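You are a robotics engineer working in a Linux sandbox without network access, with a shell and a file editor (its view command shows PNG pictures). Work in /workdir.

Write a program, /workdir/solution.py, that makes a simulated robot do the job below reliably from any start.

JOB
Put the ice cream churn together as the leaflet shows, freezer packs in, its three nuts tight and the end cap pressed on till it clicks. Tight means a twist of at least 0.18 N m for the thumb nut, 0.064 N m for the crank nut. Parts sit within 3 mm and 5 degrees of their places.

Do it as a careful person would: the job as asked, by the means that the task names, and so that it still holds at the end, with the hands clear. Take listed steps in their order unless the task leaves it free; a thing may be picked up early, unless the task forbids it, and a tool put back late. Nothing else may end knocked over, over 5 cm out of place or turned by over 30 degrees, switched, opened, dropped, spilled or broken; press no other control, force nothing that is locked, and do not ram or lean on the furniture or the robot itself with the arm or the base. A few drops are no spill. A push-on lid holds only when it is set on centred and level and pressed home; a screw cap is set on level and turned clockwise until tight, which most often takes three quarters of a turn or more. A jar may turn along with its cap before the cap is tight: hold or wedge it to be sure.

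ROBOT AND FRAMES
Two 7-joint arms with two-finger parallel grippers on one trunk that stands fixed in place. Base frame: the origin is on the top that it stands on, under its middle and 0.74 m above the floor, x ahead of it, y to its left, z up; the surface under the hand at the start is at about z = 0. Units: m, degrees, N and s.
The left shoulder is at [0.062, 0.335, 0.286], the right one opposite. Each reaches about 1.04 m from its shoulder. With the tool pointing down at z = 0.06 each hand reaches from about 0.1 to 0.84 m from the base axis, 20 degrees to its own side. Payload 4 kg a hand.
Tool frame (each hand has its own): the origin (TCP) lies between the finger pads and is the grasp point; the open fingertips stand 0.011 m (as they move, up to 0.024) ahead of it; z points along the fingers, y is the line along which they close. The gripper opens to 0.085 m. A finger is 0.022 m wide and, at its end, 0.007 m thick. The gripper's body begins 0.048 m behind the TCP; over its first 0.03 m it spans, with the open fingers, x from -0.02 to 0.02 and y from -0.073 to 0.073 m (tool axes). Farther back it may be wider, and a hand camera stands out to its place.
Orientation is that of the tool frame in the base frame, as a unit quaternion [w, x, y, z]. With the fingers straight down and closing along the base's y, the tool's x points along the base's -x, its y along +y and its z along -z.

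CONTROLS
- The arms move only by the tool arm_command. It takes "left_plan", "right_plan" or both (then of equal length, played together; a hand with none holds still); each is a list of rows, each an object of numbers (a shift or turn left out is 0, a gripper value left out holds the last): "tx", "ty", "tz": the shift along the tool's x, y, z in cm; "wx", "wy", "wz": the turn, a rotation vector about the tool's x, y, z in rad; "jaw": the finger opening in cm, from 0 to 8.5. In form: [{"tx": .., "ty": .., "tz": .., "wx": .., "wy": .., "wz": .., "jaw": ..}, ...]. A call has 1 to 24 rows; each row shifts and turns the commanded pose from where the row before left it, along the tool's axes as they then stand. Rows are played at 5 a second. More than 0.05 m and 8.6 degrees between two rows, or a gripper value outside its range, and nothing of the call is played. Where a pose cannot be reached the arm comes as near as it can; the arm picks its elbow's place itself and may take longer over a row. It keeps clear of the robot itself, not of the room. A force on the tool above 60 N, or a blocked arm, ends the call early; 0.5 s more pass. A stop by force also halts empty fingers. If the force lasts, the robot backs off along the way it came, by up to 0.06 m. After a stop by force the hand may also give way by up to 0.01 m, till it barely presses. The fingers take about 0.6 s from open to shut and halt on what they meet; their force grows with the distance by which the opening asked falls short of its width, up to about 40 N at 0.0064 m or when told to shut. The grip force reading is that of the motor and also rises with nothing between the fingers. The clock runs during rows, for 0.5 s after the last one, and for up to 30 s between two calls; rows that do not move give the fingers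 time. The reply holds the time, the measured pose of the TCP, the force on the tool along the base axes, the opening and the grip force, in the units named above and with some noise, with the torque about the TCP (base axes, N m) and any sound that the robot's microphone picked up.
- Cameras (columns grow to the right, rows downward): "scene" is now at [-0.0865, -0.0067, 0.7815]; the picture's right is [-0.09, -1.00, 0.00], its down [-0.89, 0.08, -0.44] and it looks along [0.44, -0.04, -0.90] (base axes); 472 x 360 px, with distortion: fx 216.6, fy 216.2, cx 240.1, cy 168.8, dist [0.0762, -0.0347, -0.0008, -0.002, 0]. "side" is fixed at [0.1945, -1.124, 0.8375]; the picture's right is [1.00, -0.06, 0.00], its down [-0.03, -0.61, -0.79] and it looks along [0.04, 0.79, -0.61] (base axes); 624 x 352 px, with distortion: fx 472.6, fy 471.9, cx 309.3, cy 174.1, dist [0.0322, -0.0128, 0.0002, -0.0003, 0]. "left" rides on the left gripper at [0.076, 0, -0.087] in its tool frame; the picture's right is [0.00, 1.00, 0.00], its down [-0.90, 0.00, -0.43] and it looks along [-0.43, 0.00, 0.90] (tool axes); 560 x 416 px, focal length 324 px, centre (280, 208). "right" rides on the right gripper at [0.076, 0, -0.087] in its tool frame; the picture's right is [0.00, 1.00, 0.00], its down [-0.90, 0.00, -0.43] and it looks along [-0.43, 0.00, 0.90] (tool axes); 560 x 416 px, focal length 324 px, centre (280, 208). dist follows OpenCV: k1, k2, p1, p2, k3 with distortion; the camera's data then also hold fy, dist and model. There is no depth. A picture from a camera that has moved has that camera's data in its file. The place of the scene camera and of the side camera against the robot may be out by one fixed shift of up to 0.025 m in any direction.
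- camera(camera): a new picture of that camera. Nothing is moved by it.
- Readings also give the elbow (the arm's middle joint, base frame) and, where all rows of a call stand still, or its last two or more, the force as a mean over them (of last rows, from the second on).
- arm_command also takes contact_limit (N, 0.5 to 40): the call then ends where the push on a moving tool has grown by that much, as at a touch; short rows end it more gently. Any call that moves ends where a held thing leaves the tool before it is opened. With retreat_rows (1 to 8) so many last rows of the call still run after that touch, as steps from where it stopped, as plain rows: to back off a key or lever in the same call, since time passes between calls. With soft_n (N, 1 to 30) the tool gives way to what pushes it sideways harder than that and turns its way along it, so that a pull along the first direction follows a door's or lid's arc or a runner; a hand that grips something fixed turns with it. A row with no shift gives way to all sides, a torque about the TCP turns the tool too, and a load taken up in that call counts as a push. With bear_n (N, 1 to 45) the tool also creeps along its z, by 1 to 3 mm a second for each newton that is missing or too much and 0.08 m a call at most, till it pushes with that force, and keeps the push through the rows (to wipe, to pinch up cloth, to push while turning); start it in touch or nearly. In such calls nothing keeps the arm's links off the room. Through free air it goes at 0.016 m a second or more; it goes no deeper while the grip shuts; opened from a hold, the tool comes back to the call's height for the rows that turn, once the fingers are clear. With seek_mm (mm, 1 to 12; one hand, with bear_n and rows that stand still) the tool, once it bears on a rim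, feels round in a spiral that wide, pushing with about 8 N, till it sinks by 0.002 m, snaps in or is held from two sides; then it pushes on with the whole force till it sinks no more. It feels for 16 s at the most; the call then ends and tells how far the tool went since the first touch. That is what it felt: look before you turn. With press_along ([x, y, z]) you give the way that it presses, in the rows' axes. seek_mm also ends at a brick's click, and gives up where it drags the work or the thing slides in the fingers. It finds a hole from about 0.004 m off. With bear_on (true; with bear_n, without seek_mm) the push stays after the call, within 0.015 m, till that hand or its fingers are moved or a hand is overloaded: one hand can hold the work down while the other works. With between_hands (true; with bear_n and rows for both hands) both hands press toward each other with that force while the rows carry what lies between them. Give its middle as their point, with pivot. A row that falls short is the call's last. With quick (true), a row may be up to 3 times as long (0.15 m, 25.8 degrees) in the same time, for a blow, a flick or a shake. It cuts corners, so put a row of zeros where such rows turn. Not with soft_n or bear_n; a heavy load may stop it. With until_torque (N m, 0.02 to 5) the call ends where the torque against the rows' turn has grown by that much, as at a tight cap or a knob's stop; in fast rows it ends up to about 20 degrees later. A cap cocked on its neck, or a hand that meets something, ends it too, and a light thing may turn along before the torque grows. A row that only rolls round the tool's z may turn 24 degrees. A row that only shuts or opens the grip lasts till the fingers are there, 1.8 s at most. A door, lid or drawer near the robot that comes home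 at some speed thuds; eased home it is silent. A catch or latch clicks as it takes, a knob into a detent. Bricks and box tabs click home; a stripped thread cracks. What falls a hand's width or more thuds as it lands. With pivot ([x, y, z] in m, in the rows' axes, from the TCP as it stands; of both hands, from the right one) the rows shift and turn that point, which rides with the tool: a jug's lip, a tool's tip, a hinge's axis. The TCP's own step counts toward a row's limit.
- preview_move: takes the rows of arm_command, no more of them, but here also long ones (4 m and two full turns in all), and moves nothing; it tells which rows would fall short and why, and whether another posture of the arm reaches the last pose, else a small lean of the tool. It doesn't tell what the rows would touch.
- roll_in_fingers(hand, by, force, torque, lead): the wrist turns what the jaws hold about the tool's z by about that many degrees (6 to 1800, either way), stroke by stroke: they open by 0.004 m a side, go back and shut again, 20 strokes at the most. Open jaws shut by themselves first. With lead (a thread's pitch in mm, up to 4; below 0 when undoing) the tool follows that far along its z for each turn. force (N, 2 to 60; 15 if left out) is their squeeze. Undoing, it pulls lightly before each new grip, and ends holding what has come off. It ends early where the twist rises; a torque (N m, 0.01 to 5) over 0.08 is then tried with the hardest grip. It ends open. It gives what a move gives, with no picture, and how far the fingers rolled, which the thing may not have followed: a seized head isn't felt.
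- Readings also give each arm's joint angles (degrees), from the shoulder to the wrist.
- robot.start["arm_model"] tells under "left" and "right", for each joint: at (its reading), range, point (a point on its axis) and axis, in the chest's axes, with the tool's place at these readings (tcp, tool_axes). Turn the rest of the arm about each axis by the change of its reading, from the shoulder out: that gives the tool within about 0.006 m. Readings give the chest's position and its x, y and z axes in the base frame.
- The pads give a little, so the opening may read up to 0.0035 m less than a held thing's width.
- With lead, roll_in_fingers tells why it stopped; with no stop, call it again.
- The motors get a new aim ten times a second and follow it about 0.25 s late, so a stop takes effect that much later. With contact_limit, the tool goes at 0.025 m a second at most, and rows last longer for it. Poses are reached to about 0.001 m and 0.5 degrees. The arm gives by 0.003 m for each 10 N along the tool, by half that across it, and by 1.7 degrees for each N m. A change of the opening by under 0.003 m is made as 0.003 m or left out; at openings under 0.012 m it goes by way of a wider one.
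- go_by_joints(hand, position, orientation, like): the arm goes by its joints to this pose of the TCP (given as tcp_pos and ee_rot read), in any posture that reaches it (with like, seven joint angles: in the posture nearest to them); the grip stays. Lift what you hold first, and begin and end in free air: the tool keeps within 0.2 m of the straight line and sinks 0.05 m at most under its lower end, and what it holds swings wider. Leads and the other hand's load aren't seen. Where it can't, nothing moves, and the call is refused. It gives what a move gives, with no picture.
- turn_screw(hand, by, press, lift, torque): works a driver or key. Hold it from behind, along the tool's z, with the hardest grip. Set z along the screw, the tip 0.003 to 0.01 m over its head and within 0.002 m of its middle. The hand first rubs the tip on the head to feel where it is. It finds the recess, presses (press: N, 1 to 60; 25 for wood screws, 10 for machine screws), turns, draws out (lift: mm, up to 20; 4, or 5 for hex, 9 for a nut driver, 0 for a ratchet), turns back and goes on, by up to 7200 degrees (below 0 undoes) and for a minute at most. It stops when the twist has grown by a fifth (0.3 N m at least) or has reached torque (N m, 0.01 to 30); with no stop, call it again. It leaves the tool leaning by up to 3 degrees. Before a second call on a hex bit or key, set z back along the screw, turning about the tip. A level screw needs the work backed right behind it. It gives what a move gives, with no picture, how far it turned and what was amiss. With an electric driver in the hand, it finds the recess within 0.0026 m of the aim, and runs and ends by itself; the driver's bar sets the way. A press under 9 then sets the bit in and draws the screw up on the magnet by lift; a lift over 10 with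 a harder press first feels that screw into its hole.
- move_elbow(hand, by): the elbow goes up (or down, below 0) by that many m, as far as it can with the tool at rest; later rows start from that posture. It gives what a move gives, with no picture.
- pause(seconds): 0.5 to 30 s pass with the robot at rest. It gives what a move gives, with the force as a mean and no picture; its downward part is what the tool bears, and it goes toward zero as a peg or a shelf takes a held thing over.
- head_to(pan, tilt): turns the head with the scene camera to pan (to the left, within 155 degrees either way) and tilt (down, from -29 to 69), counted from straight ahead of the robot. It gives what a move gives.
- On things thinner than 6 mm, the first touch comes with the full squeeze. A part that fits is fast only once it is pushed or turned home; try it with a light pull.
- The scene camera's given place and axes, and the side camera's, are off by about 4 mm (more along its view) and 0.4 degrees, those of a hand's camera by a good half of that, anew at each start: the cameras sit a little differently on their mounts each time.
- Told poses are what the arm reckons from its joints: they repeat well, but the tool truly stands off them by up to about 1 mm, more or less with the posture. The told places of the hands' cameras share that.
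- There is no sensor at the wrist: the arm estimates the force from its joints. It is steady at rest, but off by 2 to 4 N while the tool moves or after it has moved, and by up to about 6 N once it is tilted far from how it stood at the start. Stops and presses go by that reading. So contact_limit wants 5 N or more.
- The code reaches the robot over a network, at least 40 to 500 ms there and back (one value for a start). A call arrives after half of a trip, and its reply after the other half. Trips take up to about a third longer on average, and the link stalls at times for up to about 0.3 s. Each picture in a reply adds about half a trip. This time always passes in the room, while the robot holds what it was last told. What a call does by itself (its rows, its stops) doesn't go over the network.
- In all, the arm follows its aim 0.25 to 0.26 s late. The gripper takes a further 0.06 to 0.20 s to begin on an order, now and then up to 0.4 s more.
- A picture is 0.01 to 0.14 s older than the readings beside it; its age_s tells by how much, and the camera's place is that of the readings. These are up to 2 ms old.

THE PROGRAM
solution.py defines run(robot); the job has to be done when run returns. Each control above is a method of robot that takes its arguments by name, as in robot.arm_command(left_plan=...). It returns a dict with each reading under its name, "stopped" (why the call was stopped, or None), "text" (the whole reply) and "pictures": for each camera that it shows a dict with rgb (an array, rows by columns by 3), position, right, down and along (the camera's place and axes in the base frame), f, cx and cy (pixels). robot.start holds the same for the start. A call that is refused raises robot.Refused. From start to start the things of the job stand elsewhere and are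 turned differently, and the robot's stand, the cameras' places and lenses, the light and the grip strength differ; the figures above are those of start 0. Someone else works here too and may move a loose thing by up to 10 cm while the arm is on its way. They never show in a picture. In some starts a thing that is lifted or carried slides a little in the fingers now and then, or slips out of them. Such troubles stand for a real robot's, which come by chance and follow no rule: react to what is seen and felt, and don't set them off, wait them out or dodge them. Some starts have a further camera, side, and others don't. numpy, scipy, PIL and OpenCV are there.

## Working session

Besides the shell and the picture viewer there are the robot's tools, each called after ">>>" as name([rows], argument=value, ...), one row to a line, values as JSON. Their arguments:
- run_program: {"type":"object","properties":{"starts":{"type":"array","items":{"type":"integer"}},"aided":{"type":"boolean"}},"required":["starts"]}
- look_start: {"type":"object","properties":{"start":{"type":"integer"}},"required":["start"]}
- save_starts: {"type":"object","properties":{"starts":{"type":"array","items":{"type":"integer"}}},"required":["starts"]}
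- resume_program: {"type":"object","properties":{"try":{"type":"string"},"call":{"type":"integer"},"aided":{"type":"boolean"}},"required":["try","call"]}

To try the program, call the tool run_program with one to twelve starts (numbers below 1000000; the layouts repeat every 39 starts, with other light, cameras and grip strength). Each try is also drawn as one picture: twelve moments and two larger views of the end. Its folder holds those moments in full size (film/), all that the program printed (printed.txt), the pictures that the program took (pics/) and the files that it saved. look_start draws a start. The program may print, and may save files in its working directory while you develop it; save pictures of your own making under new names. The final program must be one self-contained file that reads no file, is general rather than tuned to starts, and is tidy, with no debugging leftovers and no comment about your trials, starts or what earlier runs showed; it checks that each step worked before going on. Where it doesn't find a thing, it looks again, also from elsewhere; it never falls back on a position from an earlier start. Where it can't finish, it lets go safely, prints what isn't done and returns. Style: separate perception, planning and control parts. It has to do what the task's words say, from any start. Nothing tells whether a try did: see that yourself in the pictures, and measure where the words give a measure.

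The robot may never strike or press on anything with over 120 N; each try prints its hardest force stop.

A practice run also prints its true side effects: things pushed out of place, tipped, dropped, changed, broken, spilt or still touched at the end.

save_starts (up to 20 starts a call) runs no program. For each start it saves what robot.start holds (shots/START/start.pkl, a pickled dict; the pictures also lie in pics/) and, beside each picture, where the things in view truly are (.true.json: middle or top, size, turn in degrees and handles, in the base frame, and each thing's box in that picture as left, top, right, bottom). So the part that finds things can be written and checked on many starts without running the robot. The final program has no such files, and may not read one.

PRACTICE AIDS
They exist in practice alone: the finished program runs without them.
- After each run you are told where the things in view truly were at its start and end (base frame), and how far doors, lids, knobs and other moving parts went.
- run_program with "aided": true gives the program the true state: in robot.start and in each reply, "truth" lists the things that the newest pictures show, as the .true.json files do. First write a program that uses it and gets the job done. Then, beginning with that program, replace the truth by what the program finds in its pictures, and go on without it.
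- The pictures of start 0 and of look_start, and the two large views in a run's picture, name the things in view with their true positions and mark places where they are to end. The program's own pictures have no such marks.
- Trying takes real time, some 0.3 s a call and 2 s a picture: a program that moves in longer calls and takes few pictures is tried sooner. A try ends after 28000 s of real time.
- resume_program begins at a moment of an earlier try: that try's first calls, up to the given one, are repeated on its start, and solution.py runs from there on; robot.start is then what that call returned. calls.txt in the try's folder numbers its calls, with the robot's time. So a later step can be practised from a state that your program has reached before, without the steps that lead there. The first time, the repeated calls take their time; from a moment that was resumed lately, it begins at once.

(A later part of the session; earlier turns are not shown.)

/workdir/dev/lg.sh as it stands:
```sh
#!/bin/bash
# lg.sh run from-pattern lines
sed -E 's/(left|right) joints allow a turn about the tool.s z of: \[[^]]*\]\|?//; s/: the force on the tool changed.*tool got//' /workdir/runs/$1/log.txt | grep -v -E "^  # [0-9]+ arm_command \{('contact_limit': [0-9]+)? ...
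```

>>> run_program(starts=[12,1,24])

```text
start 12: the program ran to its end; ended at 1203 s after 318 calls; force stops 0; side effects: none; picture: runs/012_start12/film.png
truly, at the start (base frame, m): churn tub middle [0.293, 0.154, 0.084], turned -87.0 degrees; cream can middle [0.489, 0.528, 0.067], turned 11.0 degrees; dasher shaft middle [0.474, 0.358, 0.101], turned -88.0 degrees; paddle middle [0.207, -0.098, 0.022], turned 169.0 degrees; paddle middle [0.372, -0.131, 0.022], turned -14.0 degrees; paddle middle [0.48, -0.126, 0.022], turned -78.0 degrees; can lid middle [0.288, 0.462, 0.019], turned -88.0 degrees; freezer pack middle [0.232, 0.35, 0.063], turned -88.0 degrees; freezer pack middle [0.292, 0.352, 0.063], turned -88.0 degrees; freezer pack middle [0.439, 0.234, 0.055], turned 54.0 degrees; freezer pack middle [0.412, 0.356, 0.063], turned -88.0 degrees; bridge middle [0.34, -0.015, 0.022], turned 0.0 degrees; bushing middle [0.239, -0.2, 0.017], turned 38.0 degrees; crank middle [0.229, -0.251, 0.04], turned -174.0 degrees; crank grip middle [0.478, -0.213, 0.031], turned 87.0 degrees; thumb nut middle [0.043, 0.44, 0.007], turned 46.0 degrees
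truly, at the end (base frame, m): churn tub middle [0.293, 0.152, 0.084], turned -87.0 degrees; cream can middle [0.294, 0.153, 0.071], turned -45.0 degrees; dasher shaft middle [0.293, 0.153, 0.107], turned 112.0 degrees; paddle middle [0.207, -0.098, 0.022], turned 169.0 degrees; paddle middle [0.372, -0.131, 0.022], turned -14.0 degrees; paddle middle [0.48, -0.126, 0.022], turned -78.0 degrees; can lid middle [0.293, 0.153, 0.135], turned -143.0 degrees; freezer pack middle [0.232, 0.35, 0.063], turned -88.0 degrees; freezer pack middle [0.292, 0.352, 0.063], turned -88.0 degrees; freezer pack middle [0.439, 0.234, 0.055], turned 54.0 degrees; freezer pack middle [0.412, 0.356, 0.063], turned -88.0 degrees; bridge middle [0.293, 0.153, 0.153], turned -87.0 degrees; bushing middle [0.293, 0.153, 0.158], turned -87.0 degrees; crank middle [0.278, 0.184, 0.198], turned 113.0 degrees; crank grip middle [0.265, 0.216, 0.196], turned -71.0 degrees; thumb nut middle [0.299, 0.048, 0.164], turned 59.0 degrees
finished

start 1: the program ran to its end; ended at 1206 s after 351 calls; force stops 0; side effects: none; picture: runs/012_start1/film.png
truly, at the start (base frame, m): churn tub middle [0.278, 0.102, 0.084], turned -89.0 degrees; cream can middle [0.466, 0.427, 0.067], turned 151.0 degrees; dasher shaft middle [0.462, 0.3, 0.101], turned -90.0 degrees; paddle middle [0.24, -0.16, 0.022], turned -45.0 degrees; paddle middle [0.34, -0.16, 0.022], turned -45.0 degrees; paddle middle [0.44, -0.16, 0.022], turned -45.0 degrees; can lid middle [0.28, 0.41, 0.019], turned -90.0 degrees; freezer pack middle [0.22, 0.3, 0.063], turned -90.0 degrees; freezer pack middle [0.28, 0.3, 0.063], turned -90.0 degrees; freezer pack middle [0.34, 0.3, 0.063], turned -90.0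 degrees; freezer pack middle [0.327, 0.492, 0.063], turned -166.0 degrees; bridge middle [0.34, -0.065, 0.022], turned 0.0 degrees; bushing middle [0.225, -0.235, 0.017], turned -90.0 degrees; crank middle [0.312, -0.326, 0.038], turned -22.0 degrees; crank grip middle [0.469, -0.286, 0.031], turned -90.0 degrees; thumb nut middle [0.09, 0.441, 0.007], turned 93.0 degrees
truly, at the end (base frame, m): churn tub middle [0.278, 0.101, 0.084], turned -89.0 degrees; cream can middle [0.278, 0.101, 0.071], turned 92.0 degrees; dasher shaft middle [0.278, 0.101, 0.107], turned -51.0 degrees; paddle middle [0.24, -0.16, 0.022], turned -45.0 degrees; paddle middle [0.34, -0.16, 0.022], turned -45.0 degrees; paddle middle [0.44, -0.16, 0.022], turned -45.0 degrees; can lid middle [0.278, 0.101, 0.135], turned -146.0 degrees; freezer pack middle [0.22, 0.3, 0.063], turned -90.0 degrees; freezer pack middle [0.28, 0.3, 0.063], turned -90.0 degrees; freezer pack middle [0.34, 0.3, 0.063], turned -90.0 degrees; freezer pack middle [0.327, 0.492, 0.063], turned -166.0 degrees; bridge middle [0.279, 0.102, 0.153], turned -88.0 degrees; bushing middle [0.279, 0.102, 0.158], turned 84.0 degrees; crank middle [0.306, 0.123, 0.198], turned 39.0 degrees; crank grip middle [0.333, 0.145, 0.196], turned 2.0 degrees; thumb nut middle [0.281, -0.002, 0.164], turned -28.0 degrees
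finished

start 24: the program ran to its end; ended at 203 s after 109 calls; force stops 0; side effects: none; picture: runs/012_start24/film.png
truly, at the start (base frame, m): churn tub middle [0.338, 0.258, 0.084], turned -176.0 degrees; cream can middle [0.457, 0.559, 0.067], turned -71.0 degrees; dasher shaft middle [0.447, 0.45, 0.101], turned -87.0 degrees; paddle middle [0.197, -0.01, 0.022], turned 35.0 degrees; paddle middle [0.34, -0.01, 0.022], turned -45.0 degrees; paddle middle [0.46, -0.017, 0.022], turned -111.0 degrees; can lid middle [0.259, 0.549, 0.019], turned -87.0 degrees; freezer pack middle [0.206, 0.435, 0.063], turned -87.0 degrees; freezer pack middle [0.349, 0.537, 0.063], turned -37.0 degrees; freezer pack middle [0.325, 0.443, 0.063], turned -87.0 degrees; freezer pack middle [0.385, 0.446, 0.063], turned -87.0 degrees; bridge middle [0.34, 0.085, 0.022], turned 0.0 degrees; bushing middle [0.173, -0.144, 0.012], turned -98.0 degrees; crank middle [0.264, -0.134, 0.04], turned 98.0 degrees; crank grip middle [0.409, -0.143, 0.031], turned -140.0 degrees; thumb nut middle [0.199, 0.635, 0.015], turned -87.0 degrees
truly, at the end (base frame, m): churn tub middle [0.338, 0.258, 0.084], turned -176.0 degrees; cream can middle [0.338, 0.258, 0.071], turned -112.0 degrees; dasher shaft middle [0.338, 0.258, 0.107], turned -86.0 degrees; paddle middle [0.197, -0.01, 0.022], turned 35.0 degrees; paddle middle [0.34, -0.01, 0.022], turned -45.0 degrees; paddle middle [0.46, -0.017, 0.022], turned -111.0 degrees; can lid middle [0.338, 0.257, 0.135], turned -157.0 degrees; freezer pack middle [0.206, 0.435, 0.063], turned -87.0 degrees; freezer pack middle [0.349, 0.537, 0.063], turned -37.0 degrees; freezer pack middle [0.325, 0.443, 0.063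], turned -87.0 degrees; freezer pack middle [0.385, 0.446, 0.063], turned -87.0 degrees; bridge middle [0.341, 0.086, 0.022], turned 4.0 degrees; bushing middle [0.173, -0.144, 0.012], turned -98.0 degrees; crank middle [0.264, -0.134, 0.04], turned 98.0 degrees; crank grip middle [0.409, -0.143, 0.031], turned -140.0 degrees; thumb nut middle [0.199, 0.635, 0.015], turned -87.0 degrees
step 4 Trouble('the left arm was stopped: stopped in row 5 (left hand): the held thing left the tool; the commanded pose is now the measured one')
```

```bash
cd /workdir; dev/lg.sh 012_start12 "step 1" 220 330 | grep -v "^  view"
```

```text
== step 1 can call 41 t 39.7 60.7 real 81.7
plan left 0 0.018 0.278 0.847 True
inspect can True 1 0.925 0.000791 [-0.60 0.00 -0.01]
plan left 0 0.018 0.0493 0.445 True
grip False [-0.10 0.16 -0.01] [0.03 -0.11 -0.02]
width 3.9
in hand 0.848 460 [0.15 -0.64 -0.18] [0.45 0.06 0.00]
refit tub 0.744 485 [-0.24 0.55 -0.00] [-0.00 0.00 0.02]
insert False [-0.27 -0.70 20.52] [-0.21 -0.02 -0.00]
insert False [-0.29 -0.14 12.02] [-0.21 -0.02 -0.00]
insert False [-0.68 0.74 0.45] [-0.04 0.14 0.00]
== step 2 shaft call 63 t 123 89.8 real 137
plan left 0 0.022 0.176 0.292 True
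inspect shaft True 1 0.781 0.00096 [-0.67 0.21 0.00]
plan left 0 0.022 0.0533 0.372 True
grip False [0.01 1.03 -0.32] [0.34 0.01 0.05]
width 8.1
in hand 0.749 241 [-0.11 0.05 -0.51] [0.33 0.04 -0.00]
refit tub 0.791 557 [0.23 -0.05 -0.00] [-0.00 0.00 -0.04]
refit can 0.883 314 [-0.26 0.40 0.00] [0.00 -0.00 -0.00]
insert False [0.59 -1.06 24.21] [-0.13 -0.14 0.08]
insert False [0.49 -0.36 16.11] [-0.13 -0.14 0.08]
insert False [0.55 -0.47 0.41] [-0.13 -0.03 -0.04]
== step 3 lid call 80 t 153 89.8 real 169
plan left -10 0.042 1.34 1.43 True
inspect lid True 1 0.907 8e-05 [-0.55 0.28 -0.00]
plan left -10 0.042 0.997 1.31 True
grip False [0.16 -0.54 0.32] [0.05 0.03 -0.03]
width 27.6
in hand 0.736 276 [-0.27 -0.02 -0.14] [0.04 -0.01 -0.00]
refit tub 0.726 330 [0.25 -0.54 -0.00] [-0.00 -0.00 0.22]
refit can 0.922 272 [-0.45 0.26 0.00] [-0.00 0.00 0.00]
refit shaft 0.848 179 [-0.03 0.23 0.00] [-0.00 -0.00 -0.21]
insert False [0.58 0.09 79.20] [0.03 0.05 0.00]
insert False [-0.15 -0.33 70.20] [0.11 -0.03 0.00]
insert False [-0.12 -0.31 0.40] [0.03 0.05 0.00]
press [0.85 -0.83 -1.50]
== step 4 bridge call 100 t 192 89.8 real 211
plan left 0 0.052 1.42 1.69 True
inspect bridge True 1 0.817 0.0004 [-0.18 -0.36 0.00]
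plan left 0 0.052 1.02 1.38 True
grip False [-0.04 0.33 -0.49] [0.11 0.11 -0.14]
width 38
in hand 0.731 339 [0.70 0.02 -0.93] [0.00 0.03 -0.03]
refit tub 0.751 312 [-0.46 0.32 -0.00] [-0.00 -0.00 -0.33]
refit can 0 8 [0.00 0.00 0.00] [0.00 0.00 0.00]
refit shaft 0 0 [0.00 0.00 0.00] [0.00 0.00 0.00]
insert False [-0.13 1.09 58.94] [-0.02 -0.05 -0.20]
insert False [0.11 -1.21 49.94] [0.47 -0.06 0.29]
insert False [-0.29 0.47 -0.06] [-0.42 0.04 -0.03]
== step 5 thumb nut call 118 t 228 89.8 real 256
plan left 0 0.04 0.52 0.719 True
inspect thumb nut True 1 0.921 0.000109 [-0.90 0.32 -0.00]
plan left 0 0.04 0.117 0.529 True
grip False [-0.25 0.05 -0.48] [-0.34 0.03 0.04]
width 25.2
in hand 0.802 134 [-1.10 -0.05 0.55] [-0.02 -0.06 -0.00]
refit tub 0.751 398 [0.16 -0.39 -0.00] [0.00 0.00 0.32]
refit can 0 0 [0.00 0.00 0.00] [0.00 0.00 0.00]
refit shaft 0 0 [0.00 0.00 0.00] [0.00 0.00 0.00]
refit bridge 0.833 305 [-0.02 1.47 -0.00] [0.00 0.00 -0.30]
insert False [0.07 -0.08 21.25] [0.02 -0.02 0.00]
insert False [0.07 0.02 13.05] [0.02 -0.02 0.00]
  # 133 arm_command {'contact_limit': 7} stopped in row 4 (left hand)
insert True [0.34 0.27 8.65] [0.08 -0.12 -0.00]
  # 134 roll_in_fingers {'hand': 'left', 'by': 360, 'lead': 1.0, 'force': 15, 'torque': 0.25} None fingers rolled: 360.0|strokes: 4
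roll [-0.26 1.31 7.26] 38.5 [12.70 0.30 -4.70 130.00 -0.10 49.90 54.80] [-0.02 0.17 -0.23]
  # 136 roll_in_fingers {'hand': 'left', 'by': 360, 'lead': 1.0, 'force': 15, 'torque': 0.25} None fingers rolled: 360.0|strokes: 4
roll [-0.43 1.86 6.26] 38.5 [10.60 0.70 -6.60 130.00 -0.10 49.90 54.80] [-0.03 0.08 -0.12]
  # 138 roll_in_fingers {'hand': 'left', 'by': 360, 'lead': 1.0, 'force': 15, 'torque': 0.25} None fingers rolled: 360.0|strokes: 4
roll [-0.63 2.02 4.67] 38.5 [9.20 1.40 -8.20 129.50 0.20 50.20 54.80] [-0.23 -0.11 -0.11]
  # 140 roll_in_fingers {'hand': 'left', 'by': 360, 'lead': 1.0, 'force': 15, 'torque': 0.25} None fingers rolled: 360.0|strokes: 4
roll [-0.88 2.20 3.59] 38.5 [8.60 1.90 -9.30 129.40 0.80 50.30 54.00] [-0.13 0.03 -0.06]
  # 142 roll_in_fingers {'hand': 'left', 'by': 360, 'lead': 1.0, 'force': 15, 'torque': 0.25} None fingers rolled: 360.0|strokes: 4
roll [-1.21 2.66 1.89] 38.5 [7.60 2.50 -10.10 129.20 0.70 50.40 54.20] [-0.33 -0.13 -0.08]
  # 144 roll_in_fingers {'hand': 'left', 'by': 360, 'lead': 1.0, 'force': 15, 'torque': 0.25} None fingers rolled: 360.0|strokes: 4
roll [-1.63 1.66 0.60] 38.5 [7.70 2.60 -11.10 129.40 1.40 50.10 52.90] [-0.06 0.16 -0.32]
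  # 146 roll_in_fingers {'hand': 'left', 'by': 360, 'lead': 1.0, 'force': 15, 'torque': 0.25} the twist at the wrist rose to the torque asked for fingers rolled: 139.0|strokes: 4|stopped: the twist at the wrist rose to the torque asked for
roll [-2.66 0.74 0.41] 38.5 [10.50 2.60 -7.40 129.50 0.50 50.20 -36.90] [-0.23 0.17 -0.15]
== step 6 thumb nut call 150 t 480 89.8 real 711
plan left -38 0.04 4.99 5.45 False
inspect thumb nut True 1 0.871 0.000202 [-0.56 -0.33 0.00]
plan left -38 0.04 4.42 4.55 False
grip False [0.17 0.15 -0.58] [-0.42 -0.52 0.00]
width 26
in hand 0.803 141 [0.07 -0.04 -0.11] [0.02 0.06 0.00]
put down False [0.20 0.20 0.16]
plan left 0 0.04 1.36 2.1 True
inspect thumb nut True 1 0.904 7.17e-05 [-0.07 0.14 0.01]
plan left 0 0.04 1.11 1.7 True
grip False [-0.56 0.12 0.23] [-0.42 0.23 -0.11]
width 25.5
in hand 0.797 148 [-0.62 0.02 0.65] [0.03 -0.31 -0.00]
refit tub 0.738 292 [-0.25 0.25 -0.00] [-0.00 0.00 -0.13]
refit can 0.912 33 [0.90 -0.15 -0.00] [0.00 -0.00 -0.00]
refit shaft 0.724 40 [0.68 -0.18 -0.00] [-0.00 0.00 -1.12]
refit bridge 0.815 388 [0.44 -0.01 -0.00] [0.00 0.00 0.30]
insert False [0.20 -0.27 21.86] [0.36 0.02 0.00]
insert False [0.39 0.35 12.56] [-0.09 -0.36 0.00]
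  # 179 arm_command {'contact_limit': 7} stopped in row 4 (left hand)
insert True [0.31 -0.64 8.56] [0.11 -0.25 0.00]
  # 180 roll_in_fingers {'hand': 'left', 'by': 360, 'lead': 1.0, 'force': 15, 'torque': 0.25} None fingers rolled: 360.0|strokes: 3
roll [0.50 0.39 8.67] 38.5 [1.90 31.10 -68.10 109.90 33.30 60.80 123.00] [-0.32 0.01 -0.14]
  # 182 roll_in_fingers {'hand': 'left', 'by': 360, 'lead': 1.0, 'force': 15, 'torque': 0.25} None fingers rolled: 360.0|strokes: 3
roll [-0.04 -0.07 7.77] 38.5 [1.70 31.00 -67.80 110.10 32.90 60.20 123.60] [-0.33 0.07 -0.30]
  # 184 roll_in_fingers {'hand': 'left', 'by': 360, 'lead': 1.0, 'force': 15, 'torque': 0.25} None fingers rolled: 360.0|strokes: 3
roll [0.35 -0.35 6.97] 38.5 [1.30 31.20 -68.40 110.40 33.50 60.00 123.40] [-0.20 -0.22 -0.18]
  # 186 roll_in_fingers {'hand': 'left', 'by': 360, 'lead': 1.0, 'force': 15, 'torque': 0.25} None fingers rolled: 360.0|strokes: 3
roll [0.83 -0.68 6.28] 38.5 [0.90 31.00 -68.30 110.80 33.20 59.10 123.90] [-0.28 0.02 -0.15]
  # 188 roll_in_fingers {'hand': 'left', 'by': 360, 'lead': 1.0, 'force': 15, 'torque': 0.25} None fingers rolled: 360.0|strokes: 3
roll [0.27 -0.52 5.89] 38.5 [0.60 31.10 -68.50 111.00 33.10 58.90 123.70] [-0.25 -0.19 -0.34]
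  # 190 roll_in_fingers {'hand': 'left', 'by': 360, 'lead': 1.0, 'force': 15, 'torque': 0.25} None fingers rolled: 360.0|strokes: 3
roll [0.32 -1.05 5.29] 38.5 [0.20 31.70 -69.10 110.90 33.50 59.10 123.60] [-0.34 0.19 -0.30]
  # 192 roll_in_fingers {'hand': 'left', 'by': 360, 'lead': 1.0, 'force': 15, 'torque': 0.25} the twist at the wrist rose to the torque asked for fingers rolled: 259.0|strokes: 4|stopped: the twist at the wrist rose to the torque asked for
roll [0.34 -0.54 5.27] 38.5 [14.60 20.50 -43.10 111.60 15.80 51.90 40.80] [0.06 0.01 -0.22]
== step 7 bushing call 196 t 756 89.8 real 1.19e+03
plan left 0 0.042 0.425 0.77 True
inspect bushing True 1 0.881 0.000165 [-0.44 -1.16 0.00]
plan left 0 0.042 0.0405 0.493 True
grip False [0.26 -0.37 -1.01] [0.42 0.21 0.15]
width 27.3
in hand 0.743 166 [0.03 0.00 0.02] [0.06 -0.47 -0.00]
refit tub 0.722 377 [0.06 -1.39 -0.00] [-0.00 -0.00 -0.30]
refit can 0 10 [0.00 0.00 0.00] [0.00 0.00 0.00]
refit shaft 0.693 73 [-0.17 -0.21 0.00] [0.00 -0.00 1.83]
refit bridge 0.837 282 [-0.29 -0.64 0.00] [-0.00 0.00 0.57]
insert False [0.62 0.71 58.89] [0.17 0.17 -0.00]
insert False [-0.34 -0.54 49.79] [0.07 0.11 -0.00]
insert False [-0.92 1.19 -0.31] [0.09 -0.31 0.00]
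== step 8 crank call 213 t 786 89.8 real 1.23e+03
plan left 0 0.0364 0.427 0.56 True
inspect crank True 1 0.811 0.00033 [0.03 -0.65 0.01]
plan left 0 0.0364 0.0419 0.525 True
grip False [-0.22 0.09 0.35] [-0.02 0.46 0.13]
width 22.1
in hand 0.705 345 [-0.19 0.19 -2.01] [0.13 0.97 0.01]
refit tub 0.751 374 [0.03 0.03 -0.00] [-0.00 -0.00 0.11]
refit can 0 1 [0.00 0.00 0.00] [-0.00 -0.00 -0.00]
refit shaft 0 0 [0.00 0.00 0.00] [0.00 0.00 0.00]
refit bridge 0.717 81 [-0.17 -0.31 0.00] [0.00 0.00 -0.21]
insert False [0.21 -0.35 40.74] [-0.20 0.15 0.00]
insert False [-0.73 0.85 32.24] [0.21 0.38 -0.00]
  # 227 arm_command {'contact_limit': 7} stopped in row 12 (left hand)
insert True [-0.05 -0.22 1.24] [-0.13 -0.26 0.09]
== step 9 crank grip call 230 t 815 89.8 real 1.28e+03
plan left 0 0.0374 0.368 0.475 True
inspect crank grip True 1 0.644 0.000439 [-0.77 -0.15 0.01]
plan left 0 0.0374 0.0403 0.392 True
grip False [-0.68 0.52 0.48] [-0.07 0.09 0.20]
width 0
the crank grip was missed
plan left 0 0.0374 0.041 0.397 True
inspect crank grip True 2 0.564 0.000128 [-88.46 38.00 0.00]
plan left 0 0.0374 1.35 1.7 True
inspect crank grip True 1 0.541 0.000569 [-0.30 -0.11 -0.00]
plan left 0 0.0374 1.2 1.45 True
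grip False [-0.21 0.18 -0.62] [-0.04 0.16 0.04]
width 23.7
in hand 0.741 218 [0.32 -0.01 -0.79] [-0.03 0.02 0.00]
refit tub 0.802 353 [0.07 -0.18 -0.00] [-0.00 0.00 0.31]
refit can 0.886 25 [0.14 -0.75 -0.00] [0.00 -0.00 -0.00]
refit shaft 0.781 30 [0.14 0.10 -0.00] [0.00 0.00 -0.37]
refit bridge 0.776 227 [0.20 0.57 0.00] [0.00 0.00 -0.41]
refit crank 0.754 248 [-0.09 0.55 0.00] [-0.00 0.00 -0.37]
insert False [-0.26 -0.06 67.80] [-0.13 0.08 0.00]
insert False [0.58 0.09 59.30] [0.49 -0.44 -0.00]
insert False [0.71 0.15 -1.50] [0.02 0.12 0.00]
== step 10 crank nut call 263 t 877 89.8 real 1.35e+03
plan left 0 0.039 0.315 0.408 True
inspect crank nut True 2 0.793 2.2 [-0.74 0.21 -2.42]
plan left 0 0.039 0.113 0.503 True
grip False [0.26 -0.12 0.63] [0.09 -0.15 0.01]
```

```bash
cd /workdir; dev/lg.sh 012_start24 "step 4" 14 250
```

```text
== step 4 bridge call 100 t 187 87.9 real 214
plan left 0 0.052 0.675 0.863 True
  view 22 call 104
inspect bridge True 1 0.793 0.000767 [0.25 0.74 0.00]
plan left 0 0.052 0.722 1.04 True
grip False [0.04 0.02 -0.09] [0.34 -0.23 0.41]
width 38
  # 109 arm_command {} stopped in row 5 (left hand): the held thing left the tool; the commanded pose is now the measured one stopped in row 5 (left hand): the held thing left the tool; the commanded pose is now the measured one
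Traceback (most recent call last):
  File "solution.py", line 2056, in run
    try: job.assemble(); print('finished')
         ~~~~~~~~~~~~^^
  File "solution.py", line 2002, in assemble
    self.install(seat)
```

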